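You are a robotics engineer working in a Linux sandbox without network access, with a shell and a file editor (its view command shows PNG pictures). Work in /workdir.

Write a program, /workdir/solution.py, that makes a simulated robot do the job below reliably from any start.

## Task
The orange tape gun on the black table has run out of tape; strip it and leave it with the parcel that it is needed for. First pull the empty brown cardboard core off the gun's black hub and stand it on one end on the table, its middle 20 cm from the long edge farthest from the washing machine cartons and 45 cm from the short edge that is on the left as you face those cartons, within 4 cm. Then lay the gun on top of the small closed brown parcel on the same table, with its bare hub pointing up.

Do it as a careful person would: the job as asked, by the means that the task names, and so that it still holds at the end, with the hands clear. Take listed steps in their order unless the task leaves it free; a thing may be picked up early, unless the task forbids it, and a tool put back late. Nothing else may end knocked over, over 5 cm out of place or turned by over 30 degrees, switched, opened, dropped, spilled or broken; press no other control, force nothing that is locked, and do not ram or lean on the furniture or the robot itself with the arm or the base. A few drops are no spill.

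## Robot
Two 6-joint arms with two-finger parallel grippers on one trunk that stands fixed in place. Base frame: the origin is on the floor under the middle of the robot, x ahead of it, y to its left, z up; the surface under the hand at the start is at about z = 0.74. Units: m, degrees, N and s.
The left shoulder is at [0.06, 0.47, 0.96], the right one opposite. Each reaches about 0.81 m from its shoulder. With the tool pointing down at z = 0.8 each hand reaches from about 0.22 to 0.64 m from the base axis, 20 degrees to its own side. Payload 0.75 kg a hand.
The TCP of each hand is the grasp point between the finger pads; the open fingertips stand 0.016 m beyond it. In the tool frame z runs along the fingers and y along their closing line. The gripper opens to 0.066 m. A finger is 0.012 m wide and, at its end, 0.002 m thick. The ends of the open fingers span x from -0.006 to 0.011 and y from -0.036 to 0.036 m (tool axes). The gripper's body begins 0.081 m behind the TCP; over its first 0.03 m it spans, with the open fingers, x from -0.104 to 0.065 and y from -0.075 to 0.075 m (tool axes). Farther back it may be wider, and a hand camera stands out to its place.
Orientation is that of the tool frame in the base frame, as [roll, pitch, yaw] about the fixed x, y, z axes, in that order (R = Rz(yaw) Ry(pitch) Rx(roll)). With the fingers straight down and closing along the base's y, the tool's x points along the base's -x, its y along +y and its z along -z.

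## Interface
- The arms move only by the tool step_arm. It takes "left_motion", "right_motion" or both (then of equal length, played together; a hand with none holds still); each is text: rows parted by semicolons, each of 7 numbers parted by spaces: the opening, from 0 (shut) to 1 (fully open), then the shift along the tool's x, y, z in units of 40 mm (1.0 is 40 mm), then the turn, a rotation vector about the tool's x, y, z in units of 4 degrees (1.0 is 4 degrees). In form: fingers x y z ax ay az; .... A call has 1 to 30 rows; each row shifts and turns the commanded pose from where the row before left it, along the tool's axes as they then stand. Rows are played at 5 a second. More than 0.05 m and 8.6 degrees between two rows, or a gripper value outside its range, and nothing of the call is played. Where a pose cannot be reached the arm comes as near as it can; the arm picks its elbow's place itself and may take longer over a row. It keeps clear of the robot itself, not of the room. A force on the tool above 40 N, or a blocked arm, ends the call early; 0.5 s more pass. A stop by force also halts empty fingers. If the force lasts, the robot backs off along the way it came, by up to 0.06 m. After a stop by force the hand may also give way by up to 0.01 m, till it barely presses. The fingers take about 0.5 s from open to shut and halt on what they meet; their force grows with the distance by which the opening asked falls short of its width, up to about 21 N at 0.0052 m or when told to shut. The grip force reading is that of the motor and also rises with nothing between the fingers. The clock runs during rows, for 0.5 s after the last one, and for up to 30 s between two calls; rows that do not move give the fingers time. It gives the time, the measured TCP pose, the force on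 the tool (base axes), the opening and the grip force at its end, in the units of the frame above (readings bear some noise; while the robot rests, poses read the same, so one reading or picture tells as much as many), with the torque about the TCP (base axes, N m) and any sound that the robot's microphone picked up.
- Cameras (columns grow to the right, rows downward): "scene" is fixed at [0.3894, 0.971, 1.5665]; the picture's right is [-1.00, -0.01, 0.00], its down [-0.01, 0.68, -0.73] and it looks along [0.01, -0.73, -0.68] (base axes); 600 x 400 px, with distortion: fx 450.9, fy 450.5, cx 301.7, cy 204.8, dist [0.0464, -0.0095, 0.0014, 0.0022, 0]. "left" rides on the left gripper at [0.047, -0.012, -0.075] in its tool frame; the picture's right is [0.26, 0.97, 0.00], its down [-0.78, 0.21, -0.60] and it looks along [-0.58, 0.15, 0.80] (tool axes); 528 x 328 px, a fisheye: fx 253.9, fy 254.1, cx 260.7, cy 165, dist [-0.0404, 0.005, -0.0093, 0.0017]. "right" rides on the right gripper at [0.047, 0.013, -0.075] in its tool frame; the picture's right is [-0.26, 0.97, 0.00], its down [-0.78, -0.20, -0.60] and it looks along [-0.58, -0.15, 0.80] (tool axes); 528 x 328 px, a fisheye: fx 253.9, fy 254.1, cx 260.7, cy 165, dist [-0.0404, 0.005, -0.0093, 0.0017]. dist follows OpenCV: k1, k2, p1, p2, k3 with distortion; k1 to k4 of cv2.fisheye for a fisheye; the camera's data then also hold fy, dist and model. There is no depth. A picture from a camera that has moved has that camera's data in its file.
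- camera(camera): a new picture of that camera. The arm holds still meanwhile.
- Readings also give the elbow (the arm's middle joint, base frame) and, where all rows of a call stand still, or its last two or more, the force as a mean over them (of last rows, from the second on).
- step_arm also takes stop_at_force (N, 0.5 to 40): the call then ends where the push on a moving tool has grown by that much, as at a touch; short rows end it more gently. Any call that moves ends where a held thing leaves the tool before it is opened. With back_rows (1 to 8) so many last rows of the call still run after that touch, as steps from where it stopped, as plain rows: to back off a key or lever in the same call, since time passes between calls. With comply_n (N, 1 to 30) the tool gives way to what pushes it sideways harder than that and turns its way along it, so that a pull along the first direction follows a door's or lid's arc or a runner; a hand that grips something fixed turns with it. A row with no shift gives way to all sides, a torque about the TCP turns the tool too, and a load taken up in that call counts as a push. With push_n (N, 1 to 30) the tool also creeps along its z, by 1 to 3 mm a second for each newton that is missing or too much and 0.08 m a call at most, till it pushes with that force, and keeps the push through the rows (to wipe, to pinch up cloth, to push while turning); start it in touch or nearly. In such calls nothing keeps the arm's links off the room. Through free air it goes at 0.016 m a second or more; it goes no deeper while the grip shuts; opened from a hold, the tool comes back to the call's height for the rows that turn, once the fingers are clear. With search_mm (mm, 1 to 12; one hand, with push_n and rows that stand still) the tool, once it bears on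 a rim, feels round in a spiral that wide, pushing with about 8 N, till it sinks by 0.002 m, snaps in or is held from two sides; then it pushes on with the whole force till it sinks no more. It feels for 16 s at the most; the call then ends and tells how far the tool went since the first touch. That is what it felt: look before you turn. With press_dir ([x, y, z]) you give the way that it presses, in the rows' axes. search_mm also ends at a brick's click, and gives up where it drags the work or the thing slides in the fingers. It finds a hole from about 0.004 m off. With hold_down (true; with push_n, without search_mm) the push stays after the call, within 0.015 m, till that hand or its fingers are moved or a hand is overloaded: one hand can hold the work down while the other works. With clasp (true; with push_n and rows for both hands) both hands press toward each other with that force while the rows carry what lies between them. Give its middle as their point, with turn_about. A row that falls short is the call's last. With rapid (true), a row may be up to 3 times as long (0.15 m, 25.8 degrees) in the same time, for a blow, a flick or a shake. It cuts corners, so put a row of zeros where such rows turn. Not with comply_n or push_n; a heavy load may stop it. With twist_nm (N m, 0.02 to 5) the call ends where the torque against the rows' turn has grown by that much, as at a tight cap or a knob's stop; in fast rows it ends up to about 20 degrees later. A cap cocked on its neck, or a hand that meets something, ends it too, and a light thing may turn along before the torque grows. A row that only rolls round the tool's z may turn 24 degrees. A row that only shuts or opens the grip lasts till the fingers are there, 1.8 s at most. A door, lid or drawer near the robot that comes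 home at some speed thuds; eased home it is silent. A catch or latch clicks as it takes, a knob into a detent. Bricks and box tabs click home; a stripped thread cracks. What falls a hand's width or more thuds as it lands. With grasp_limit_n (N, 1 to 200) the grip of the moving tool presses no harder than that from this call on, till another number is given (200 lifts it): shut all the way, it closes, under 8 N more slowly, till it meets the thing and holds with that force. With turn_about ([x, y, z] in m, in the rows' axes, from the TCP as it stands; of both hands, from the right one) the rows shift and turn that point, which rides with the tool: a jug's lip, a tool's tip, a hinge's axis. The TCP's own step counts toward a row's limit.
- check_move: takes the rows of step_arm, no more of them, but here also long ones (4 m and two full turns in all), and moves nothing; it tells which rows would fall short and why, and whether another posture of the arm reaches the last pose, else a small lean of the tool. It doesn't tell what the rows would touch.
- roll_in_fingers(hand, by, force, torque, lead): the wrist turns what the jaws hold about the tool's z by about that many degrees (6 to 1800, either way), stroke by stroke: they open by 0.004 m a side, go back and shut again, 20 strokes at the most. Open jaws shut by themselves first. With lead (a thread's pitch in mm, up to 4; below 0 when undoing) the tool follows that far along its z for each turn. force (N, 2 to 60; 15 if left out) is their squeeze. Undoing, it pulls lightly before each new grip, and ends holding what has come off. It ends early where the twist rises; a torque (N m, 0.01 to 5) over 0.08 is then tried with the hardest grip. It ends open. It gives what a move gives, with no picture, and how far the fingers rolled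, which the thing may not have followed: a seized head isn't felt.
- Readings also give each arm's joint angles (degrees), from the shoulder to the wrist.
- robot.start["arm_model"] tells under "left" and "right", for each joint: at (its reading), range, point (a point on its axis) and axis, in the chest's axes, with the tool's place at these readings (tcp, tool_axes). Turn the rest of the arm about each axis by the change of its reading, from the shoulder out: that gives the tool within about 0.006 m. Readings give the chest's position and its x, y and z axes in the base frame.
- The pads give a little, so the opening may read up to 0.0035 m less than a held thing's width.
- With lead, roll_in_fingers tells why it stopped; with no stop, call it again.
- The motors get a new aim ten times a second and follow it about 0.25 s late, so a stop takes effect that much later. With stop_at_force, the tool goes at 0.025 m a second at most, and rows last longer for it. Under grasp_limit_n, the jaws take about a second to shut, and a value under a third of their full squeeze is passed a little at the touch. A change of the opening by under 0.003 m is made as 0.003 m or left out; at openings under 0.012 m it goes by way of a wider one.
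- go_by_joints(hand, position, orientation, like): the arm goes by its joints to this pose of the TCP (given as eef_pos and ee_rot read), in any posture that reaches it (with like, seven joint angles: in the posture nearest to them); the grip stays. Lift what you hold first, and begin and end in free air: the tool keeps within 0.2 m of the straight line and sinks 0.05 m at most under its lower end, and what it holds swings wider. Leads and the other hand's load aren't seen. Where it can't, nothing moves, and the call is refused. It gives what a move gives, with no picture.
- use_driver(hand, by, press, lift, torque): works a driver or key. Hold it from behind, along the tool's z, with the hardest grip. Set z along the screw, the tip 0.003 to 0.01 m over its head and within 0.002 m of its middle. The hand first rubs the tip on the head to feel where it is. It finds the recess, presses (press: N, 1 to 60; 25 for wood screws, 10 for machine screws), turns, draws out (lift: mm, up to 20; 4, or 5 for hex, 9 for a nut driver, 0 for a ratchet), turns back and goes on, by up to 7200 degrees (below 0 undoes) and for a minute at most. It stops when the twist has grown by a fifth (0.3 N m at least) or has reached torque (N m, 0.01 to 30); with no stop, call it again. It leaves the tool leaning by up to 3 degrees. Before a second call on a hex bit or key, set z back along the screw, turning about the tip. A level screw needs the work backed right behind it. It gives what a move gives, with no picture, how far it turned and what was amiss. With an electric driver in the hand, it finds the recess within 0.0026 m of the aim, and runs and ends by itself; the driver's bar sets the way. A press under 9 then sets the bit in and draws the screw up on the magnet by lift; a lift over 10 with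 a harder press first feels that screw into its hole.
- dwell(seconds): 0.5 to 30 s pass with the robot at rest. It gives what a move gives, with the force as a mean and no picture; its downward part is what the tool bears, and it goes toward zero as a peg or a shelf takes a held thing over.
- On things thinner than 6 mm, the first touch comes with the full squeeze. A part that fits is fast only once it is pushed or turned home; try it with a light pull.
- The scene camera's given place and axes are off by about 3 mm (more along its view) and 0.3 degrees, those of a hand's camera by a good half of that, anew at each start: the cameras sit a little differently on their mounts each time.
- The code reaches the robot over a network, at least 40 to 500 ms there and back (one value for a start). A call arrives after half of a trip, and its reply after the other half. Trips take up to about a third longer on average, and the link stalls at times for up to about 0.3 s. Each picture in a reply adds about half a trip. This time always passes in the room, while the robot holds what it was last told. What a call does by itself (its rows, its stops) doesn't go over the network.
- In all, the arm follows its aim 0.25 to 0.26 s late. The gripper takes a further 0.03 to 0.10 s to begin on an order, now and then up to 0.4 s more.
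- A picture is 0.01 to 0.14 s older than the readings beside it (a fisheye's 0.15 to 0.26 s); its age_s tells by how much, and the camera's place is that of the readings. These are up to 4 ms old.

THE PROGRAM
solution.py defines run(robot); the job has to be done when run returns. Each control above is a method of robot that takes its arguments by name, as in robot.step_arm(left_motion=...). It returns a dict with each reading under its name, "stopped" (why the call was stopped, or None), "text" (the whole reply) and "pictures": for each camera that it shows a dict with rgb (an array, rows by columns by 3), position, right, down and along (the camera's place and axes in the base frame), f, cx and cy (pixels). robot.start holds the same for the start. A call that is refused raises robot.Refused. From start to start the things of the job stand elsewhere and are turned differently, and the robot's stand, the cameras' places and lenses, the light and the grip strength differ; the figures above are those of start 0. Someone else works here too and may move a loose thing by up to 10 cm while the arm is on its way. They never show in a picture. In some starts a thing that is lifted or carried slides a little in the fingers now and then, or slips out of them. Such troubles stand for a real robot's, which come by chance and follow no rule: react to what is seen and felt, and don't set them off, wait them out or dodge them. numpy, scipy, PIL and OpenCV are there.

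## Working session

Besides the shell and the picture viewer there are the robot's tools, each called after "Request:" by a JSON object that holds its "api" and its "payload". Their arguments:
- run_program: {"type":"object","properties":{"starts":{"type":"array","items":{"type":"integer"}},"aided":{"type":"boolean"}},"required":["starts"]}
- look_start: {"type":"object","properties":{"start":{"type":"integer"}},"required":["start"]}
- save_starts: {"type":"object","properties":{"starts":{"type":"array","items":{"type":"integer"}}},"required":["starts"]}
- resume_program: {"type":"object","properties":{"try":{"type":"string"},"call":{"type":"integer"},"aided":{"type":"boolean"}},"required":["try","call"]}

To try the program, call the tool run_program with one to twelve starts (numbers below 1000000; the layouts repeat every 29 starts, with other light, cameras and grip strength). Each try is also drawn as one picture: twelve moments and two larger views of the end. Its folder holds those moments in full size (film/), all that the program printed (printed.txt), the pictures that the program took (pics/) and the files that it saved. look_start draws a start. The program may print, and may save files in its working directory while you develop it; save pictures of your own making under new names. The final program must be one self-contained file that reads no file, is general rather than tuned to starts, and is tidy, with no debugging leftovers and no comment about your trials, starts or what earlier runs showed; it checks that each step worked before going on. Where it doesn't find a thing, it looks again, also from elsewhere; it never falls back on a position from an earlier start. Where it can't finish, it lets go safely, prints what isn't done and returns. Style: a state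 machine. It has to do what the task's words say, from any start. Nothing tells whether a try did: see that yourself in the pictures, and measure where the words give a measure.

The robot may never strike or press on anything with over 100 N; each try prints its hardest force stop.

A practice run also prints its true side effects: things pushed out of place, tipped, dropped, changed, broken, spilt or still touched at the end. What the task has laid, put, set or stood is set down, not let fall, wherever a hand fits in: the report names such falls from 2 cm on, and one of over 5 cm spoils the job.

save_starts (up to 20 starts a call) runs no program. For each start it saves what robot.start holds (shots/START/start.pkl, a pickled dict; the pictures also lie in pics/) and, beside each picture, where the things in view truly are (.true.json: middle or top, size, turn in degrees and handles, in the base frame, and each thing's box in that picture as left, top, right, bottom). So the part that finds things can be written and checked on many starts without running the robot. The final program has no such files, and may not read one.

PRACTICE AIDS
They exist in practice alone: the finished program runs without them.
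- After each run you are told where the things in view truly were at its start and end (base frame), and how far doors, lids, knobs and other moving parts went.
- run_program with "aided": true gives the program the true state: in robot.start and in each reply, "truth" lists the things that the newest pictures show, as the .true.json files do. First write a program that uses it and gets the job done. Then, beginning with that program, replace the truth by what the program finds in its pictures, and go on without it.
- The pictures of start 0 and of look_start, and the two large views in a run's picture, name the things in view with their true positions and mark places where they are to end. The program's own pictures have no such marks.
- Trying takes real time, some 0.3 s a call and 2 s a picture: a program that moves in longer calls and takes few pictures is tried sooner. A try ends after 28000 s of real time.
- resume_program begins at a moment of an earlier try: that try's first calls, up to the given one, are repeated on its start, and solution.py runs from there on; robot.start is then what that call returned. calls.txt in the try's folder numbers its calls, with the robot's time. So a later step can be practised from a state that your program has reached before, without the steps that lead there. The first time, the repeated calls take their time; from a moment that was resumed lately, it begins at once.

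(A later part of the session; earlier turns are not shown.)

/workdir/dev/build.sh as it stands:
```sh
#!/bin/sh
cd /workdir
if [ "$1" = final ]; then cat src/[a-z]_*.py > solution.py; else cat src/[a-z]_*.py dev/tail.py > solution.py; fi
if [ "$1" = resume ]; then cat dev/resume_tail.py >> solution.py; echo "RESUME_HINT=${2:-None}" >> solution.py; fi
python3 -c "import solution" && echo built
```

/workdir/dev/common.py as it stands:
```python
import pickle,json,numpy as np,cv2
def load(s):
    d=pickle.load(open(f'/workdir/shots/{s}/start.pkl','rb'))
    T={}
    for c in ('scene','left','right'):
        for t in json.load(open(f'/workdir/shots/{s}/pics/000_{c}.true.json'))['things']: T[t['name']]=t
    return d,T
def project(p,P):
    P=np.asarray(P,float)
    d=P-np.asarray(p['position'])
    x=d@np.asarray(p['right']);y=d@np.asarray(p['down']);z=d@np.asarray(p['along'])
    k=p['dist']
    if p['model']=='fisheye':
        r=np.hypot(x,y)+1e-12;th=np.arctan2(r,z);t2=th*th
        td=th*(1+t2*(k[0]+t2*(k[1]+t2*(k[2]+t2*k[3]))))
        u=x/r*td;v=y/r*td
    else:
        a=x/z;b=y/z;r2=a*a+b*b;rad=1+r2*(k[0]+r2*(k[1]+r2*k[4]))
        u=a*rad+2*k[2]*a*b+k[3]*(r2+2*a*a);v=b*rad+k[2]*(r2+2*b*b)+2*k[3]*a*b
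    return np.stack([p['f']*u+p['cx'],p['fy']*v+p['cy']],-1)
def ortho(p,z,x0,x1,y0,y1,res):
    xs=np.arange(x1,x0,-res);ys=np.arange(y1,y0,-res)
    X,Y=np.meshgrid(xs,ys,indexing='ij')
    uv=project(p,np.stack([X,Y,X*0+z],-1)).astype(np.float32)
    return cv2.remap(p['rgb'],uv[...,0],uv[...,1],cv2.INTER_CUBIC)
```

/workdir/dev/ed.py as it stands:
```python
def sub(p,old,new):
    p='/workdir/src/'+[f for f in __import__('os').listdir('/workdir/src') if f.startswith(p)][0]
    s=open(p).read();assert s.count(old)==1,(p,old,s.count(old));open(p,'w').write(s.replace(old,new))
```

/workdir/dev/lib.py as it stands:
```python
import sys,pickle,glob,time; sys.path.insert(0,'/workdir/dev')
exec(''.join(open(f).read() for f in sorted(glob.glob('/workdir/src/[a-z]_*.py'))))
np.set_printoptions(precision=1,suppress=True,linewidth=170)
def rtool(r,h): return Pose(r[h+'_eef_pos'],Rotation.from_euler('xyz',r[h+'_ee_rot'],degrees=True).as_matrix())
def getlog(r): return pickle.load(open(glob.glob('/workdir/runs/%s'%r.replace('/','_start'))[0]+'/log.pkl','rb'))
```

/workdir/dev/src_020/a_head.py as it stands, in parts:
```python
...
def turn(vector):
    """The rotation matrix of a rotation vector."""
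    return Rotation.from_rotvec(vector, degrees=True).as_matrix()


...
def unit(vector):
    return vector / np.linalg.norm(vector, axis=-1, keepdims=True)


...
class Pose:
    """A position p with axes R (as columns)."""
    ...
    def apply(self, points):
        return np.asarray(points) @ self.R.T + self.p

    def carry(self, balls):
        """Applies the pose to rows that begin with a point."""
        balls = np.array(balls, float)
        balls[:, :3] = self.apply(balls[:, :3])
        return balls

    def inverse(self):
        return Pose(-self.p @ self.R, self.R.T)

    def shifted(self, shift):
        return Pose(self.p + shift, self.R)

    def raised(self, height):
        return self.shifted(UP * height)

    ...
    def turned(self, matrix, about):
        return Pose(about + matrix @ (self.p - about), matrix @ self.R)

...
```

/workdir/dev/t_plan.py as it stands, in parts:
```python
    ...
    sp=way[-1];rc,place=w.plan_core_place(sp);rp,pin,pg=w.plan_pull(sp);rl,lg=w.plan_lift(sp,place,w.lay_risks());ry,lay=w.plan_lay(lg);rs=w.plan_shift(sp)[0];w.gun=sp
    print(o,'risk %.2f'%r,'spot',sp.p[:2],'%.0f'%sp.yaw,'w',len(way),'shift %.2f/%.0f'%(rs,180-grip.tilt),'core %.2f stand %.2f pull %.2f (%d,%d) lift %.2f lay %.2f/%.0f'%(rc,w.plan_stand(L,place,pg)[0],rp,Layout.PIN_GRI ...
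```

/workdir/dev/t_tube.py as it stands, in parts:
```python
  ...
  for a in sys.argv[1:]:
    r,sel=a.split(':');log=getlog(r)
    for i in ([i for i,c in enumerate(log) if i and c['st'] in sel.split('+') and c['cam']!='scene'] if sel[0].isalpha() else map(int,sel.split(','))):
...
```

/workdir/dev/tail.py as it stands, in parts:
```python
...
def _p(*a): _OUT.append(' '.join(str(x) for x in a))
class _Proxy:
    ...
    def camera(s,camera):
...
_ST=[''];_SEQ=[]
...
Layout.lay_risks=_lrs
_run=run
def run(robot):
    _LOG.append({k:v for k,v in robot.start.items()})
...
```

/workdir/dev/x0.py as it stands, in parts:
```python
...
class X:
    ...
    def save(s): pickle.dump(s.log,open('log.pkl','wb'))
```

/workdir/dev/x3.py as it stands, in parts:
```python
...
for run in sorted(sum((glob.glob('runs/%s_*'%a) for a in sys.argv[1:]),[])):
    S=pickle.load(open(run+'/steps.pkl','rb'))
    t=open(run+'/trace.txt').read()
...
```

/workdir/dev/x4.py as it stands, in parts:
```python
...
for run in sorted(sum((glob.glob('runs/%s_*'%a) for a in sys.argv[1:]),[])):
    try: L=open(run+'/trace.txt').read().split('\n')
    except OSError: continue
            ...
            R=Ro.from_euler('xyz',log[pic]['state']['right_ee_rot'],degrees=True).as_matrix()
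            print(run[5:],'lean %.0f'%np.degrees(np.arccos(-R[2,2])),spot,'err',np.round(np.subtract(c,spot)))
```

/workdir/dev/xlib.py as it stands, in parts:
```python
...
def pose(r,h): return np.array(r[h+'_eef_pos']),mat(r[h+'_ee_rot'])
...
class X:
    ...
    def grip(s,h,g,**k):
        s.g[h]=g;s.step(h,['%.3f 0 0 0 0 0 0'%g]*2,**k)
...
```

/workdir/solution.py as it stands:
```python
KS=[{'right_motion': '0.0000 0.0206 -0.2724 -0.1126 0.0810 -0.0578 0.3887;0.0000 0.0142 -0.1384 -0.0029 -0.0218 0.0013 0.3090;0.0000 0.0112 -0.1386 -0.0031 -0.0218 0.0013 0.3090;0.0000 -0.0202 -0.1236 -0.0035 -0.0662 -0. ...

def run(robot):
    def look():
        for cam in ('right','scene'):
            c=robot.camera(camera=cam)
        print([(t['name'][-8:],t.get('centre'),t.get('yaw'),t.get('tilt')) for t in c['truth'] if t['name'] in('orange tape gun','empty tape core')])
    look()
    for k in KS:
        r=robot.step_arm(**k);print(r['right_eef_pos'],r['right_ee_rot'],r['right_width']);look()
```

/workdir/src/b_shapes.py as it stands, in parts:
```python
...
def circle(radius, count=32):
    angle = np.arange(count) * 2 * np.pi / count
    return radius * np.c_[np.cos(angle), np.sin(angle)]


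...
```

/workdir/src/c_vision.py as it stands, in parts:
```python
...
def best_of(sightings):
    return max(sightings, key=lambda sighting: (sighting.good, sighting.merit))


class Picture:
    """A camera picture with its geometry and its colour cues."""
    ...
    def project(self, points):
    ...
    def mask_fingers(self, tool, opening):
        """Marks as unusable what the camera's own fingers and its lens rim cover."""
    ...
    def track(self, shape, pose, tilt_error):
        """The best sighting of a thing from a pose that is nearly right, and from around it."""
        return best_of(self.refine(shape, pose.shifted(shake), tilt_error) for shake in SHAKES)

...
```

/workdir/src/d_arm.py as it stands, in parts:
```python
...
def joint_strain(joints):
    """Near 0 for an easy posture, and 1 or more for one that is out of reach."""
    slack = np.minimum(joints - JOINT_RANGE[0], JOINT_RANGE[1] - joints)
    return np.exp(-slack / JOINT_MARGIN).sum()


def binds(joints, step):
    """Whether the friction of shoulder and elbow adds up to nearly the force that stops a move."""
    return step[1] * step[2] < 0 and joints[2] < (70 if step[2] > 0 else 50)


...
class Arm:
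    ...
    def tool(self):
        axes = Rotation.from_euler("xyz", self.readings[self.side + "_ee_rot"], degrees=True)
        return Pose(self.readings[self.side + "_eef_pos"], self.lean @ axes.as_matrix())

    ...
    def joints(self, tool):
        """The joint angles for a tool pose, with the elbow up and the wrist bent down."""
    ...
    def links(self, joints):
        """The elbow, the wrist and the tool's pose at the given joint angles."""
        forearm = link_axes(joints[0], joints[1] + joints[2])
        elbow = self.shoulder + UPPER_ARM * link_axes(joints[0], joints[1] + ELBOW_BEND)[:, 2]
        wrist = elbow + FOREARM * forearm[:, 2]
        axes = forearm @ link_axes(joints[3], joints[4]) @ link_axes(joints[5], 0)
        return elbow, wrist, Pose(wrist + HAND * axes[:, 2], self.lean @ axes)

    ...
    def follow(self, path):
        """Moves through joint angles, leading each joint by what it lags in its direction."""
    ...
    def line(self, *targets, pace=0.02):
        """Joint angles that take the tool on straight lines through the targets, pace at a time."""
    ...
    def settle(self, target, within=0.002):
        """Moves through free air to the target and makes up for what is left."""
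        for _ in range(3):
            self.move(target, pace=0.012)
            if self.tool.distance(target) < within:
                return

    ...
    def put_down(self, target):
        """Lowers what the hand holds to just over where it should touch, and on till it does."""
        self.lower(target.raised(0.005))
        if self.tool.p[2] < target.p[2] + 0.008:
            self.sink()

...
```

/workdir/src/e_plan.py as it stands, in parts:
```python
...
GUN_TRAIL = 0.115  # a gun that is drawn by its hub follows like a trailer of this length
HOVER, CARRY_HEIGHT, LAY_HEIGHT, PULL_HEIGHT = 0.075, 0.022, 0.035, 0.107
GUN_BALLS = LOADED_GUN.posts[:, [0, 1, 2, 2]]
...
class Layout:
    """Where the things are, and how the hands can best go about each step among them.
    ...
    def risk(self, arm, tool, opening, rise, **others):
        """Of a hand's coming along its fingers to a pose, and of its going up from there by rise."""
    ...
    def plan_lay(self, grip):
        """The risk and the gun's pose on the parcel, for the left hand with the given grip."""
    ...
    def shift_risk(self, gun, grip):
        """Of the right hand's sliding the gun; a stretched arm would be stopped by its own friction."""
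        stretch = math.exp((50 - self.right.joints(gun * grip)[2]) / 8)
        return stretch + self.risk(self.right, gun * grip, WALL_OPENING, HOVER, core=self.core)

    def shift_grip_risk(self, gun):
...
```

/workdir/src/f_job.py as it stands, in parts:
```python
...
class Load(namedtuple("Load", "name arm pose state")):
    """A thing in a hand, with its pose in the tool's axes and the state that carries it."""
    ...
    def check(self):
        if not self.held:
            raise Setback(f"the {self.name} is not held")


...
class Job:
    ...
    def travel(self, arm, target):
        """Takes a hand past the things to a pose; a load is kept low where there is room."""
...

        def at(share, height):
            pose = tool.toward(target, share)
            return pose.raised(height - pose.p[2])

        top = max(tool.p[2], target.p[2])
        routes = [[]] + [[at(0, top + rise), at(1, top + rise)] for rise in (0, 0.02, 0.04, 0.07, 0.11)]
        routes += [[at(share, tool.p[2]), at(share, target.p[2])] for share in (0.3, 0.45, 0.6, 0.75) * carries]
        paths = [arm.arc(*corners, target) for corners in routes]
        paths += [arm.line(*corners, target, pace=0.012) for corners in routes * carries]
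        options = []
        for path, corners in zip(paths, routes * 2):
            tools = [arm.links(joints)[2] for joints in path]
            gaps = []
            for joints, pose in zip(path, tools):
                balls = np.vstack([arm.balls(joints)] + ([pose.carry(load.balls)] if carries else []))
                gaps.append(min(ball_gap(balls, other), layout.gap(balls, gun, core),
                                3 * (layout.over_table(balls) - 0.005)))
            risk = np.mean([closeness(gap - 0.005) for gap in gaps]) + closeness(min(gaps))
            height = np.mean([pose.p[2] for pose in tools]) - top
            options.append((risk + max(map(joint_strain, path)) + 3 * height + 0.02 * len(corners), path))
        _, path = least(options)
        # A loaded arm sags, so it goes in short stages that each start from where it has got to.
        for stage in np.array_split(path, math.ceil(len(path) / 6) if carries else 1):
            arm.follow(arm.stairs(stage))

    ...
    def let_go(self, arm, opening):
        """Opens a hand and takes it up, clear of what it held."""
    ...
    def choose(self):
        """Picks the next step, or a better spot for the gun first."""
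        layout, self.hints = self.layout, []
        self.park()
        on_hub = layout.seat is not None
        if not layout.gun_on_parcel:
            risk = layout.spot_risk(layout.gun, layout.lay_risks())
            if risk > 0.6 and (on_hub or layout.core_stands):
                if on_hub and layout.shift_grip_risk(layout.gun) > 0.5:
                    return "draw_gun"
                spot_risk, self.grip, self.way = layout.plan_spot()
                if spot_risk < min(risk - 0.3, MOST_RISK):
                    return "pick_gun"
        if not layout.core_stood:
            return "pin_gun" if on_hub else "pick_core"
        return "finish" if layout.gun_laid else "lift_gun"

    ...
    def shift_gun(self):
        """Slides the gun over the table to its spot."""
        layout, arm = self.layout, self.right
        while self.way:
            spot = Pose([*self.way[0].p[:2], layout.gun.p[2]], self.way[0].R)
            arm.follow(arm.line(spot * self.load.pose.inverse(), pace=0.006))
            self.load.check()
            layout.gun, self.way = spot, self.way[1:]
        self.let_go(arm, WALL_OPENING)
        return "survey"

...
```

```bash
cd /workdir; cat src/c_vision.py
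```

```text
# ---------------------------------------------------------------- finding things in pictures

BLUR = 1.3  # in pixels: the edges of a thin line show at least this far from its middle
SHAKES = np.vstack([[0, 0, 0], np.c_[circle(0.009, 6), np.zeros(6)], np.outer([-0.008, 0.008], UP)])


class Sighting(namedtuple("Sighting", "shape pose match seen colour", defaults=[0.0])):
    """A thing's pose in a picture, and how well it fits.

    match is the share of its edges in view that lie on edges of the picture, seen that of all;
    colour is its score in the rough search.
    """

    @property
    def merit(self):
        return self.match + self.seen + self.colour

    @property
    def level(self):
        """The frame that is level where the thing rests as its shape does."""
        return self.pose * self.shape.rest.inverse()

    @property
    def righted(self):
        """The pose with its tilt taken out, about the middle of the edges that gave it."""
        return self.pose.turned(self.level.righting, self.pose.apply(self.shape.edges[:, POINT].mean(axis=0)))

    @property
    def good(self):
        shape = self.shape
        return self.match > shape.least_match and self.seen > shape.least_seen and self.level.tilt <= shape.most_tilt


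def best_of(sightings):
    return max(sightings, key=lambda sighting: (sighting.good, sighting.merit))


class Picture:
    """A camera picture with its geometry and its colour cues."""

    def __init__(self, data):
        self.data = data
        axes = np.column_stack([data["right"], data["down"], data["along"]])
        self.camera = Pose(data["position"], Rotation.from_matrix(axes).as_matrix())
        self.fisheye = data.get("model") == "fisheye"
        rgb = np.asarray(data["rgb"], np.float32)
        self.light = cv2.GaussianBlur(np.sqrt(rgb @ np.float32([0.7, 0.3, 0]) / 255), (0, 0), 0.7)
        self.tint = cv2.GaussianBlur(np.sqrt(rgb / 255) @ np.float32([1, 0, -1]), (0, 0), 0.9)
        self.usable = np.zeros(self.light.shape, np.float32)
        self.usable[3:-3, 3:-3] = 1
        red, green, blue = np.moveaxis(cv2.GaussianBlur(rgb, (0, 0), 0.7) + 8, 2, 0)
        redness, yellowness = np.log(red / green), np.log(green / blue)
        warm = ramp(redness + yellowness, 0.05, 0.2)
        reddish = ramp(redness - 0.6 * yellowness, 0.04, 0.16)
        width = 15 if self.fisheye else 5
        ridge = cv2.morphologyEx(self.light, cv2.MORPH_TOPHAT, np.ones((width, width), np.uint8))
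        self.cues = {
            "warm": warm,
            "red": reddish,
            "card": warm * (1 - reddish),
            "orange": reddish * ramp(red, 60, 120),
            "tan": np.maximum(warm, 0.5) * (1 - reddish) * ramp(red, 60, 110),
            "olive": warm * ramp(redness, 0.12, 0.04) * ramp(green, 40, 70),
            "ridge": ramp(ridge, 0.02, 0.14) * (1 - reddish),
            "slate": ramp(-yellowness, -0.05, 0.22)}

    def project(self, points):
        x, y, z = np.moveaxis((points - self.camera.p) @ self.camera.R, -1, 0)
        k = self.data["dist"]
        if self.fisheye:
            r = np.hypot(x, y) + 1e-12
            theta = np.minimum(np.arctan2(r, z), 1.5)
            t = theta ** 2
            scale = theta * (1 + t * (k[0] + t * (k[1] + t * (k[2] + t * k[3])))) / r
            u, v = x * scale, y * scale
        else:
            a, b = (np.clip(c / np.maximum(z, 1e-3), -1.3, 1.3) for c in (x, y))
            t = a * a + b * b
            scale = 1 + t * (k[0] + t * (k[1] + t * k[4]))
            u = a * scale + 2 * k[2] * a * b + k[3] * (t + 2 * a * a)
            v = b * scale + 2 * k[3] * a * b + k[2] * (t + 2 * b * b)
        return np.stack([self.data["f"] * u + self.data["cx"],
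                         self.data["fy"] * v + self.data["cy"]], axis=-1)

    @staticmethod
    def sample(image, pixels):
        grid = np.atleast_2d(pixels[..., 0]), np.atleast_2d(pixels[..., 1])
        values = cv2.remap(image, *(g.astype(np.float32) for g in grid), cv2.INTER_LINEAR,
                           borderMode=cv2.BORDER_REPLICATE)
        return values.reshape(pixels.shape[:-1])

    def mask_fingers(self, tool, opening):
        """Marks as unusable what the camera's own fingers and its lens rim cover."""
        shares = np.linspace(0, 1, 12)[:, None]
        mask = np.zeros(self.usable.shape, np.uint8)
        for side in (1, -1):
            hull = tool.apply((FINGER + [0, opening / 2, 0]) * [1, side, 1])
            for a, b in itertools.combinations(hull, 2):
                line = self.project(a + shares * (b - a)).astype(np.int32)
                cv2.polylines(mask, [line], False, 1, 3)
        contours, _ = cv2.findContours(mask, cv2.RETR_EXTERNAL, cv2.CHAIN_APPROX_NONE)
        cv2.drawContours(mask, contours, -1, 1, -1)
        rows, columns = np.indices(mask.shape)
        mask[np.hypot(columns - self.data["cx"], rows - self.data["cy"]) > self.data["f"]] = 1
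        self.usable[mask > 0] = 0

    def finger_contrast(self, tool, opening):
        """For each of MOUNT_ERRORS, how well the fingertips' outline then fits the picture."""
        shares = np.linspace(0.1, 0.9, 8)[:, None]
        contrast = 0
        for side in (1, -1):
            corners = tool.apply((FINGER_OUTLINE + [0, opening / 2, 0]) * [1, side, 1])
            for a, b in zip(corners, corners[1:]):
                along = unit(self.project(b) - self.project(a))
                outward = 1.2 * side * np.array([-along[1], along[0]])
                pixels = self.project(a + shares * (b - a) + (MOUNT_ERRORS @ tool.R.T)[:, None])
                step = self.sample(self.light, pixels + outward) - self.sample(self.light, pixels - outward)
                contrast += np.tanh(step / 0.12).mean(axis=1) / 6
        return contrast

    def mask_balls(self, balls):
        """Marks as unusable what the given balls (x, y, z, radius) cover."""
        for ball in balls:
            middle = self.project(ball[:3])
            radius = np.linalg.norm(self.project(ball[:3] + self.camera.R[:, 0] * ball[3]) - middle)
            cv2.circle(self.usable, tuple(int(c) for c in middle), int(radius), 0, -1)

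    def mask_thing(self, shape, pose):
        """Marks as unusable what the posts of a thing cover."""
        self.mask_balls(pose.carry([(x, y, z, radius) for x, y, radius, top in shape.posts
                                    for z in np.linspace(radius, top, 5)]))

    def mask_hull(self, corners):
        """Marks as unusable what a body with the given corners covers."""
        points = np.vstack([np.linspace(a, b, 8) for a, b in itertools.combinations(corners, 2)])
        cv2.fillConvexPoly(self.usable, cv2.convexHull(self.project(points).astype(np.int32)), 0)

    def search(self, shape, near, reach, yaws, keep):
        """The best level poses of a shape by colour, with its middle within reach of near."""
        step = shape.grid
        probes = [(cue, points - shape.middle, weight) for cue, points, weight in shape.probes]
        pad = int(max(np.hypot(*points[:, :2].T).max() for _, points, _ in probes) / step) + 2
        nx, ny = (np.broadcast_to(reach, 2) / step).astype(int)
        xs, ys = (near[i] + step * np.arange(-n - pad, n + pad + 1) for i, n in enumerate((nx, ny)))
        maps = []
        for cue, points, weight in probes:
            plane = np.stack(np.meshgrid(xs, ys, [near[2] + points[0, 2]], indexing="ij"), -1)
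            image = self.cues[cue] if shape is TABLE else self.cues[cue] * self.usable
            values = self.sample(np.float32(image), self.project(plane[:, :, 0]))
            maps.append(cv2.GaussianBlur(values, (0, 0), 0.7) * np.float32(weight / len(points)))
        scores = np.zeros((len(yaws), 2 * nx + 1, 2 * ny + 1), np.float32)
        for score, yaw in zip(scores, yaws):
            spin = turn([0, 0, yaw])[:2, :2]
            for values, (_, points, _) in zip(maps, probes):
                for i, j in np.rint(points[:, :2] @ spin.T / step).astype(int) + pad:
                    score += values[i:i + 2 * nx + 1, j:j + 2 * ny + 1]
        found = []
        for _ in range(keep):
            k, i, j = np.unravel_index(scores.argmax(), scores.shape)
            middle = Pose.level(xs[i + pad], ys[j + pad], near[2], yaws[k])
            found.append((middle * Pose(-shape.middle) * shape.rest, scores[k, i, j]))
            scores[max(k - 1, 0):k + 2, max(i - 2, 0):i + 3, max(j - 2, 0):j + 3] = -9
        return found

    def tan_spots(self, middles, keep):
        """Of the given points, those around which the picture looks most like a ball of card."""
        rays = unit(middles - self.camera.p)
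        across = unit(np.cross(rays, self.camera.R[:, 1]))
        planes = np.stack([across, np.cross(rays, across)], axis=1)
        card = np.float32(np.where(self.usable, self.cues["card"], 0.4))
        inner, outer = (self.sample(card, self.project(middles[:, None] + circle(radius, 16) @ planes)).mean(axis=1)
                        for radius in (0.034, 0.064))
        scores, spots = inner - outer, []
        for _ in range(keep):
            best = scores.argmax()
            spots.append(middles[best])
            scores[np.linalg.norm(middles - middles[best], axis=1) < 0.025] = -1
        return spots

    def find_edges(self, points, normals, tangents, reach, either_way):
        """For each sample: the picture's normal, the offset along it to an edge, and a weight."""
        pixels = self.project(points)
        along = unit(self.project(points + 1e-4 * tangents) - pixels + 1e-12)
        across = np.c_[-along[:, 1], along[:, 0]]
        across *= np.sign(np.sum((self.project(points + 1e-4 * normals) - pixels) * across, 1))[:, None]
        offsets = np.arange(-np.ceil(reach) - 1, np.ceil(reach) + 1.1, 0.5)
        lines = pixels[:, None] + offsets[:, None] * across[:, None]
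        profiles = (sum(self.sample(image, lines + k * along[:, None]) for k in (-1, 0, 1)) / 3
                    for image in (self.light, self.tint))
        slope, tint_slope = (profile[:, 2:] - profile[:, :-2] for profile in profiles)
        slope = np.where(either_way[:, None], np.abs(slope), np.maximum(slope, tint_slope))
        before, peak, after, offsets = slope[:, :-2], slope[:, 1:-1], slope[:, 2:], offsets[2:-2]
        merit = np.minimum(peak, 0.08) * np.exp(-(offsets / reach) ** 2)
        merit *= (peak >= before) & (peak >= after) & (self.sample(self.usable, lines[:, 2:-2]) > 0.9)
        best = np.arange(len(points)), merit.argmax(axis=1)
        bend = np.minimum(before[best] - 2 * peak[best] + after[best], -1e-6)
        offset = offsets[best[1]] + np.clip(0.25 * (before[best] - after[best]) / bend, -0.25, 0.25)
        return across, offset, ramp(peak[best], 0.01, 0.04) * (merit[best] > 0)

    def fit(self, shape, pose, reach, height_error, tilt_error):
        """Moves a pose till the shape's edges, sought within reach, lie on those of the picture."""
        first = pose
        pivot = shape.middle + UP * shape.edges[:, 2].mean()
        prior = 1 / np.array([0.03, 0.03, height_error, *np.radians([tilt_error, tilt_error, 20])]) ** 2
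        widest = reach * self.data["f"] / np.linalg.norm(pose.apply(pivot) - self.camera.p)
        for pixels in np.geomspace(max(widest, 2.0), 1.5, 9):
            edges = shape.edges_from(pose.inverse().apply(self.camera.p))
            if len(edges):
                edges = edges[self.sample(self.usable, self.project(pose.apply(edges[:, POINT]))) > 0.99]
            if len(edges) < 12:
                return Sighting(shape, pose, 0.0, 0.0)
            points = pose.apply(edges[:, POINT])
            normals, tangents = edges[:, NORMAL] @ pose.R.T, edges[:, TANGENT] @ pose.R.T
            across, offset, weight = self.find_edges(points, normals, tangents, pixels, edges[:, EITHER] > 0)
            pull = np.stack([np.sum((self.project(points + 1e-4 * axis) - self.project(points)) * across, 1)
                             for axis in np.eye(3)], axis=1) / 1e-4
            offset += np.maximum(BLUR - np.sum(pull * normals, axis=1) * edges[:, WIDTH] / 2, 0)
            middle = pose.apply(pivot)
            jacobian = np.c_[pull, np.cross(points - middle, pull)]
            so_far = np.r_[middle - first.apply(pivot), np.radians(turn_vector(pose.R @ first.R.T))]
            change = np.zeros(6)
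            for _ in range(3):
                trust = 0.25 * weight / (1 + ((offset - jacobian @ change) / (0.35 * pixels)) ** 2)
                normal = jacobian.T @ (jacobian * trust[:, None]) + np.diag(prior)
                change = np.linalg.solve(normal, jacobian.T @ (trust * offset) - prior * so_far)
            pose = pose.turned(turn(np.degrees(change[3:])), middle).shifted(change[:3])
        hits = np.sum(weight * ramp(np.abs(offset - jacobian @ change), 1.5, 0.7))
        return Sighting(shape, pose, hits / len(edges), hits / len(shape.edges))

    def refine(self, shape, pose, tilt_error=4.0):
        """A rough fit and a fine one; a hand's camera may be off in height and tilt."""
        errors = (0.012, tilt_error) if self.fisheye else (1e-4, 0.01)
        rough = self.fit(shape, pose, max(2 * shape.grid, 0.01 if self.fisheye else 0.008), *errors)
        return self.fit(shape, rough.pose, max(shape.grid, 0.004 * self.fisheye), *errors)

    def track(self, shape, pose, tilt_error):
        """The best sighting of a thing from a pose that is nearly right, and from around it."""
        return best_of(self.refine(shape, pose.shifted(shake), tilt_error) for shake in SHAKES)

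    def locate(self, shape, near, reach, yaws=None):
        """The best sighting of a thing that rests at the height of near, within reach of it."""
        candidates = self.search(shape, near, reach, shape.yaws if yaws is None else yaws, keep=6)
        best = best_of(self.refine(shape, pose)._replace(colour=score) for pose, score in candidates)
        if self.fisheye and best.match < 0.8:
            pose, score = candidates[0]
            best = best_of([best, self.track(shape, pose, 4.0)._replace(colour=score)])
        return best

    def locate_tube(self, table, gun, near, reach):
        """The best sighting of the core in any pose, on the table or the gun, within reach of near."""
        spots = np.vstack([table.apply(TABLE_SPOTS), gun.apply(GUN_SPOTS)])
        spots = spots[np.hypot(*(spots - near)[:, :2].T) < reach]
        fallen = [Pose(middle, axes) * Pose(-CORE_MIDDLE) for middle in self.tan_spots(spots, 2) for axes in TUBE_AXES]
        upright = [pose for pose, _ in self.search(CORE, [*near[:2], table.p[2]], reach, CORE.yaws, keep=3)]
        upright += [gun.raised(seat) for seat in np.arange(CORE_SEAT, KNOB_TOP, 0.012)]
        rough = [self.fit(TUBE, pose, 0.014, 0.03, 25) for pose in fallen + upright]
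        rough.sort(key=lambda sighting: -sighting.merit)
        return best_of([self.fit(TUBE, sighting.pose, 0.006, 0.03, 25) for sighting in rough[:10]]
                       + [self.refine(CORE, pose) for pose in upright])

    def relocate(self, shape, pose, reach):
        """The sighting of a thing where it was, unless it fits clearly better within reach of there."""
        same, found = self.refine(shape, pose), self.locate(shape, pose.p, reach)
        return found if found.match > same.match + 0.15 else same

    def grounded(self, sighting, height):
        """The level frame of a sighting, set upright and slid along the view to the given height."""
        level = sighting.level.turned(sighting.level.righting, self.camera.p)
        ray = level.p - self.camera.p
        return level.shifted(ray * (height - level.p[2]) / ray[2])
```

```bash
cd /workdir; cat > dev/x5.py <<'E'
exec(open('dev/lib.py').read())
import json
from PIL import Image
log=getlog('029/11');e=log[8];mount=e['mount']['right'];print(mount*1000)
d=log[8]['pictures']['right'];t8=rtool(e['state'],'right');cam8=Picture(d).camera;rel=t8.inverse()*cam8
out=[]
for n,g,w in (('034',(223,-118,21),.0105),('037',(242,-100,15),.0105),('040',(234,-103,15),.0346),('043',(234,-106,15),.0343)):
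    d=json.load(open('runs/030_start11/pics/%s_right.json'%n));d['rgb']=np.array(Image.open('runs/030_start11/pics/%s_right.png'%n).convert('RGB'))
    p=Picture(d);tool=p.camera*rel.inverse();p.camera=p.camera.shifted(-tool.R@mount);p.mask_fingers(tool,w)
    best=best_of(p.track(LOADED_GUN._replace(),(tool*Layout.SHIFT_GRIPS[0].inverse()).turned(turn(tool.R[:,0]*a),tool.apply(FINGERTIP)).shifted(tool.R[:,1]*s),10.) for a in(-12,0,12) for s in(-.01,0,.01)) 
    q=best.pose.inverse()*tool
    print(n,'m%.2f s%.2f'%(best.match,best.seen),'tips in gun',[q.apply(FINGERTIP+[0,s*w/2,0])*1000 for s in(1,-1)],'z',q.R[:,2].round(2),'y',q.R[:,1].round(2))
    im=cv2.resize(d['rgb'],None,fx=1.25,fy=1.25);im=(255*(im/255)**.7).astype(np.uint8)
    for u in p.project(best.pose.apply(LOADED_GUN.edges[:,:3])): cv2.circle(im,tuple(int(1.25*c) for c in u),1,(0,255,0),-1)
    out.append(im)
Image.fromarray(np.vstack([np.hstack(out[:2]),np.hstack(out[2:])])).save('dev/z.png')
E
python3 - <<'E'
import re
s=open('/workdir/dev/x5.py').read().replace("log=getlog","Shape.most_tilt=30\nlog=getlog").replace("print(n,","np.set_printoptions(precision=2);print(n,")
open('/workdir/dev/x5.py','w').write(s)
E
python3 dev/x5.py
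```

```text
[ 0.  -2.3  0.8]
034 m0.78 s0.23 tips in gun [array([ 81.79, -19.7 ,  56.95]), array([ 92.24, -18.71,  57.15])] z [ 0.02 -0.   -1.  ] y [-1.   -0.09 -0.02]
037 m0.80 s0.24 tips in gun [array([ 85.05, -19.  ,  54.72]), array([ 95.27, -18.07,  56.95])] z [ 0.21  0.02 -0.98] y [-0.97 -0.09 -0.21]
040 m0.60 s0.19 tips in gun [array([ 80.83, -19.54,  55.83]), array([115.28, -16.78,  57.5 ])] z [ 0.05 -0.   -1.  ] y [-1.   -0.08 -0.05]
043 m0.54 s0.18 tips in gun [array([ 81.08, -20.61,  63.49]), array([114.8 , -17.82,  69.12])] z [ 0.16  0.01 -0.99] y [-0.98 -0.08 -0.16]
```

```bash
cd /workdir; cat > dev/t_travel.py <<'E'
"""t_travel.py run/start...: replans the carry of the gun from the recorded state"""
exec(open('dev/lib.py').read())
from common import load
class Rb: start=load(0)[0]
for a in sys.argv[1:]:
    log=getlog(a);S=pickle.load(open(glob.glob('runs/'+a.replace('/','_start'))[0]+'/steps.pkl','rb'))
    e=[c for c in log[1:] if c['st']=='lay_gun'][0];j=Job(Rb);w=j.layout
    for n,v in e['layout'].items(): setattr(w,n,Pose(*v))
    w.seat=None;j.left.lean=e['lean']['left'];j.left.readings.update([s for s in S if s['st']=='lift_gun'][-1]['r']);j.left.opening=0
    j.load=Load('gun',j.left,Pose(*e['held']),'lay_gun');grip=j.load.pose.inverse()
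    _,gun=w.plan_lay(grip);tool=gun.shifted(0.5*STROKE*gun.R@WALL_NORMAL)*grip
    P=[];j.left.stairs=lambda p:p;j.left.follow=lambda p:P.extend(p)
    t=time.time();j.travel(j.left,tool.raised(LAY_HEIGHT));t=time.time()-t
    G=[w.gap((j.left.links(q)[2]).carry(j.load.balls),None,w.core) for q in P]
    print(a,'lean %.0f'%(180-grip.tilt),'t%.1f'%t,'min elbow %.0f'%min(q[2] for q in P),'gap %.0f'%(1000*min(G)),'n',len(P))
    print('   ',' '.join('%.0f/%.0f'%(q[2],1000*(j.left.links(q)[2]*j.load.pose).p[2]-740) for q in P[::2]))
E
python3 dev/t_travel.py 029/11 029/22 029/23 029/6 029/18 029/13
```

```text
029/11 lean 25 t0.3 min elbow 46 gap 14 n 19
    60/29 54/80 49/131 48/157 53/157 57/157 61/157 66/157 70/156 73/156
029/22 lean 35 t0.3 min elbow 56 gap 35 n 18
    69/30 64/88 59/145 57/173 57/171 56/169 56/169 56/169 56/171
029/23 lean 45 t0.3 min elbow 59 gap 17 n 42
    68/15 67/38 66/62 65/85 64/109 61/132 59/156 63/156 66/156 69/155 71/155 72/155 73/154 74/154 73/154 73/154 71/154 70/153 67/153 64/153 62/153
029/6 lean 45 t0.3 min elbow 54 gap 25 n 19
    65/44 60/103 56/160 54/184 55/177 56/173 57/171 58/173 58/179 61/164
029/18 lean 45 t0.3 min elbow 55 gap 30 n 19
    65/30 61/88 57/146 55/170 55/164 55/160 55/158 55/160 55/166 58/151
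029/13 lean 52 t0.4 min elbow 52 gap 35 n 44
    62/11 62/34 62/57 61/80 59/103 58/126 55/149 52/172 60/172 66/172 71/172 75/171 77/171 79/171 80/171 80/171 79/170 77/170 74/170 69/170 63/170 61/160
```

```bash
cd /workdir; grep -n "^== l" runs/029_start11/trace.txt | head -3; cat dev/resume_tail.py; cat > dev/mk_inject.py <<'E'
"""mk_inject.py run/start state nth body.py: solution.py = src + logging + body with job J restored from the log"""
exec(open('dev/lib.py').read())
import re,os
a,state,nth,body=sys.argv[1:5]
run_=glob.glob('runs/'+a.replace('/','_start'))[0];log=getlog(a);L=open(run_+'/trace.txt').read().split('\n')
i=[k for k,l in enumerate(L) if l.startswith('== '+state+' ')][int(nth)];call=int(L[i].split()[4])
before=[int(l.split()[1]) for l in L[:i] if l.startswith('  pic')][-1];e=log[before];nxt=log[before+1]
D=dict(layout={n:(v[0].tolist(),v[1].tolist()) for n,v in e['layout'].items()},lean={s:v.tolist() for s,v in e['lean'].items()},shift=e['shift'].tolist(),seat=e['seat'],mount={s:v.tolist() for s,v in e['mount'].items()},held=nxt['held'] and [x.tolist() for x in nxt['held']])
os.system('cat src/[a-z]_*.py dev/tail.py > solution.py')
open('solution.py','a').write('''
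_D0=%r
def restore(robot):
    global _FIRST
    _pic=Arm.picture;Arm.picture=lambda s,r=None:None;j=Job(robot);Arm.picture=_pic;_J[0]=j
    for n,v in _D0['layout'].items(): setattr(j.layout,n,Pose(*v))
    j.layout.seat=_D0['seat'];j.scene_shift=np.array(_D0['shift'])
    for arm in (j.left,j.right):
        arm.lean=np.array(_D0['lean'][arm.side]);arm.mount_votes=-100*np.sum(((MOUNT_ERRORS-_D0['mount'][arm.side])/.001)**2,axis=1)
        if arm.width<.02: arm.opening=0
    return j
def truth(j,label=''):
    c=j.robot.camera(camera='scene');print(label,[(t['name'][-4:],[round(1000*x) for x in t['centre']],t.get('yaw'),t.get('tilt')) for t in c['truth'] if t['name'] in('orange tape gun','empty tape core')])
def _run(robot): body(restore(robot))
'''%D+open(body).read())
print('resume',os.path.basename(run_),'call',call)
E
cat > dev/b1.py <<'E'
def body(j):
    global LADEN_PACE,ELBOW_PACE
    arm=j.left;j.load=Load('gun',arm,Pose(*_D0['held']),'lay_gun');home=arm.tool
    for LADEN_PACE,ELBOW_PACE in ((.7,2.5),(.35,2.5),(.7,.8),(.25,2.5),(.5,2.5)):
        try:
            path=arm.arc(home.raised(.14))
            for stage in np.array_split(path,math.ceil(len(path)/6)): arm.follow(stage)
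            print(LADEN_PACE,ELBOW_PACE,'ok',arm.joints(arm.tool)[:3],arm.tool.p)
        except Setback as e: print(LADEN_PACE,ELBOW_PACE,e.args[0][:20],arm.joints(arm.tool)[:3],arm.tool.p)
        for _ in range(5):
            try: arm.settle(home,.004);break
            except Setback: print('  down stop')
E
python3 dev/mk_inject.py 029/11 lay_gun 0 dev/b1.py
```

```text
223:== lift_gun t267 call 118 shift [-3.  -1.9 -2.1]
239:== lay_gun t288 call 127 shift [-3.8 -9.9  0.5]
244:== lay_gun t291 call 128 shift [-3.8 -9.9  0.5]

# ---- dev resume: begin with the core off the hub
_ap=Arm.picture
def _pic(self,reply=None):
    if reply is not None and self.side not in reply.get('pictures',{}): return None
    return _ap(self,reply)
Arm.picture=_pic
_ji=Job.__init__
def _init(self,robot):
    _ji(self,robot);self.layout.seat=None
    for a in (self.left,self.right):
        a.opening=FULL_OPENING
    if RESUME_HINT: self.hints=[np.array(RESUME_HINT)]
Job.__init__=_init
resume 029_start11 call 127
```

Request:
{"api": "resume_program", "payload": {"try": "029_start11", "call": 127, "aided": true}}

```text
start 11: the program ran to its end; ended at 332 s after 15 calls; force stops 4, the hardest at 40 N; side effects: tape gun is still touched; picture: runs/031_start11/film.png
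truly, at the start (base frame, m): empty tape core middle [0.397, -0.277, 0.783], turned 60.0 degrees; packing table top [0.505, -0.15, 0.74], turned -90.0 degrees; orange tape gun middle [0.487, -0.316, 0.782], turned -90.0 degrees; parcel middle [0.541, 0.135, 0.8], turned 111.0 degrees; orange gun brake knob middle [0.397, -0.278, 0.823], turned to 0.0 degrees (shut 0.0, open 180.0); orange gun hub middle [0.397, -0.279, 0.777], turned to -0.0 degrees (shut 0.0, open 360.0); orange gun wiper middle [0.396, -0.396, 0.782], turned to 0.0 degrees (shut -20.0, open 50.0); orange gun roller middle [0.461, -0.376, 0.782], turned to -0.0 degrees (shut 0.0, open 360.0); orange gun tape guide middle [0.488, -0.358, 0.786], turned to -0.2 degrees (shut 0.0, open 38.0)
truly, at the end (base frame, m): empty tape core middle [0.295, 0.002, 0.776], turned 58.0 degrees; packing table top [0.505, -0.15, 0.74], turned -90.0 degrees; orange tape gun middle [0.329, -0.114, 0.783], turned -75.0 degrees; parcel middle [0.541, 0.135, 0.8], turned 111.0 degrees; orange gun tape guide middle [0.341, -0.153, 0.788], turned to -0.2 degrees (shut 0.0, open 38.0); orange gun roller middle [0.32, -0.178, 0.792], turned to 0.0 degrees (shut 0.0, open 360.0); orange gun brake knob middle [0.242, -0.095, 0.841], turned to 0.0 degrees (shut 0.0, open 180.0); orange gun hub middle [0.233, -0.1, 0.797], turned to -0.1 degrees (shut 0.0, open 360.0); orange gun wiper middle [0.263, -0.213, 0.807], turned to -0.0 degrees (shut -20.0, open 50.0); clear tape roll middle [0.418, -0.512, 0.776], turned -165.0 degrees
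truly, parts that move: orange gun brake knob turns from 0 (shut) to 180 (open) degrees: 0 at the start, 0 to 0 on the way, 0 at the end; orange gun hub turns from 0 (shut) to 360 (open) degrees: -0 at the start, -0.2 to 2.7 on the way, -0.1 at the end; orange gun wiper turns from -20 (shut) to 50 (open) degrees: 0 at the start, -0.1 to 0 on the way, -0 at the end; orange gun roller turns from 0 (shut) to 360 (open) degrees: -0 at the start, -0 to 0.2 on the way, 0 at the end; orange gun tape guide turns from 0 (shut) to 38 (open) degrees: -0.2 at the start, -0.2 to -0.2 on the way, -0.2 at the end
0.7 2.5 stopped in row 9 (le [-64.4  49.   56.3] [ 0.3 -0.1  0.8]
0.35 2.5 stopped in row 22 (l [-64.4  48.6  53.8] [ 0.3 -0.1  0.9]
0.7 0.8 stopped in row 17 (l [-64.4  48.9  53.7] [ 0.3 -0.1  0.9]
0.25 2.5 ok [-64.5  43.1  48.1] [ 0.3 -0.1  0.9]
0.5 2.5 stopped in row 17 (l [-64.   48.9  53.4] [ 0.3 -0.1  0.9]
```

```bash
cd /workdir; cp -r src dev/src_030; python3 - <<'E'
exec(open('dev/ed.py').read())
sub('d','''def binds(joints, step):''','''def stretch(joints):
    """Near 0 for a bent elbow, and 1 or more for one so straight that a load's friction stops the arm."""
    return math.exp((50 - joints[2]) / 6)


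def binds(joints, step):''')
sub('f','''        paths = [arm.arc(*corners, target) for corners in routes]
''','''        routes += [[at(0, top).shifted(drawn * unit((arm.shoulder - tool.p) * [1, 1, 0]))]
                   for drawn in (0.02, 0.04) * carries]
        paths = [arm.arc(*corners, target) for corners in routes]
''')
sub('f','''            height = np.mean([pose.p[2] for pose in tools]) - top
            options.append((risk + max(map(joint_strain, path)) + 3 * height + 0.02 * len(corners), path))
''','''            risk += max(joint_strain(joints) + stretch(joints) * arm.laden for joints in path)
            height = np.mean([pose.p[2] for pose in tools]) - top
            options.append((risk + 3 * height + 0.02 * len(corners), path))
''')
E
python3 dev/t_travel.py 029/11 029/22 029/23 029/6 029/18 029/13
```

```text
029/11 lean 25 t0.5 min elbow 63 gap 9 n 17
    63/30 64/82 64/132 66/157 67/156 68/156 70/156 71/155 73/156
029/22 lean 35 t0.5 min elbow 59 gap 27 n 17
    71/27 70/79 69/129 67/153 66/151 64/149 62/149 60/149 59/151
029/23 lean 45 t0.4 min elbow 59 gap 17 n 42
    68/15 67/38 66/62 65/85 64/109 61/132 59/156 63/156 66/156 69/155 71/155 72/155 73/154 74/154 73/154 73/154 71/154 70/153 67/153 64/153 62/153
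029/6 lean 45 t0.4 min elbow 61 gap 22 n 40
    67/26 68/50 68/73 68/97 68/120 67/144 65/167 69/167 71/167 73/166 75/166 76/166 76/166 76/165 76/165 74/165 73/165 70/164 67/164 64/164
029/18 lean 45 t0.5 min elbow 58 gap 27 n 41
    67/12 68/36 69/59 69/83 68/106 67/130 66/154 69/153 71/153 73/153 74/153 75/152 76/152 75/152 75/152 74/152 72/151 70/151 67/151 63/151 58/151
029/13 lean 52 t0.5 min elbow 62 gap 34 n 40
    63/11 64/35 65/58 65/82 65/105 65/129 64/152 70/152 74/152 78/152 81/151 83/151 84/151 85/151 84/151 83/150 80/150 77/150 72/150 66/150
```

```bash
cd /workdir; python3 - <<'E'
exec(open('dev/ed.py').read())
sub('d','(50 - joints[2]) / 6)','(50 - joints[2]) / 8)')
sub('e','''        """Of the right hand's sliding the gun; a stretched arm would be stopped by its own friction."""
        stretch = math.exp((50 - self.right.joints(gun * grip)[2]) / 8)
        return stretch + self.risk(self.right, gun * grip, WALL_OPENING, HOVER, core=self.core)
''','''        """Of the right hand's holding the gun at a pose on the table."""
        tool = gun * grip
        return stretch(self.right.joints(tool)) + self.risk(self.right, tool, WALL_OPENING, HOVER, core=self.core)
''')
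sub('f','''        routes += [[at(0, top).shifted(drawn * unit((arm.shoulder - tool.p) * [1, 1, 0]))]
                   for drawn in (0.02, 0.04) * carries]
''','''        inward = unit((arm.shoulder - tool.p) * [1, 1, 0])
        routes += [[at(0, tool.p[2] + share * (top - tool.p[2])), at(0, top).shifted(drawn * inward)]
                   for share in (0.1, 0.4) for drawn in (0.02, 0.04) * carries]
''')
sub('f','''        """Slides the gun over the table to its spot."""
        layout, arm = self.layout, self.right
        while self.way:
            spot = Pose([*self.way[0].p[:2], layout.gun.p[2]], self.way[0].R)
            arm.follow(arm.line(spot * self.load.pose.inverse(), pace=0.006))
            self.load.check()
            layout.gun, self.way = spot, self.way[1:]
        self.let_go(arm, WALL_OPENING)
''','''        """Moves the gun to its spot, just off the table so that it does not trip."""
        layout, arm, grip = self.layout, self.right, self.load.pose.inverse()
        while self.way:
            spot = Pose([*self.way[0].p[:2], layout.gun.p[2]], self.way[0].R)
            tool = (spot * grip).raised(SKIM_HEIGHT)
            arm.follow(arm.line(arm.tool.raised(tool.p[2] - arm.tool.p[2]), tool, pace=0.006))
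            self.load.check()
            layout.gun, self.way = spot, self.way[1:]
        arm.put_down(layout.gun * grip)
        self.let_go(arm, WALL_OPENING)
''')
sub('e','HOVER, CARRY_HEIGHT, LAY_HEIGHT, PULL_HEIGHT = 0.075, 0.022, 0.035, 0.107','HOVER, SKIM_HEIGHT, CARRY_HEIGHT, LAY_HEIGHT, PULL_HEIGHT = 0.075, 0.010, 0.022, 0.035, 0.107')
E
python3 - <<'E'
s=open('/workdir/dev/tail.py').read()
s=s.replace("_run=run\n",'''def _peek(job,label):
    if 'truth' in job.robot.start:
        c=job.robot._r.camera(camera='scene');_N[0]+=1
        _p('     PEEK',label,[(t['name'][-4:],[round(1000*x) for x in t['centre']],t.get('yaw'),t.get('tilt')) for t in c['truth'] if t['name'] in('orange tape gun','orange gun hub')])
_lg=Job.let_go
def _let_go(self,arm,opening):
    gun=_ST[0] in('shift_gun','flatten_gun','draw_gun')
    if gun: _peek(self,'before')
    _lg(self,arm,opening)
    if gun: _peek(self,'after')
Job.let_go=_let_go
_pd=Arm.put_down
def _put_down(self,target):
    if _ST[0]=='shift_gun': _peek(_J[0],'held')
    _pd(self,target)
Arm.put_down=_put_down
_run=run
''')
open('/workdir/dev/tail.py','w').write(s)
E
python3 dev/t_travel.py 029/11 029/22 029/6; dev/build.sh
```

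```text
029/11 lean 25 t0.5 min elbow 59 gap 13 n 18
    61/24 59/65 62/112 65/157 66/156 68/156 69/156 70/156 72/155
029/22 lean 35 t0.5 min elbow 59 gap 28 n 18
    71/22 69/62 72/110 75/154 72/152 69/150 66/149 63/149 60/150
029/6 lean 45 t0.5 min elbow 61 gap 25 n 41
    67/25 66/45 66/65 66/87 66/110 66/133 66/156 67/167 70/167 72/167 74/166 75/166 76/166 76/165 76/165 75/165 74/165 72/165 69/164 66/164 61/164
built
```

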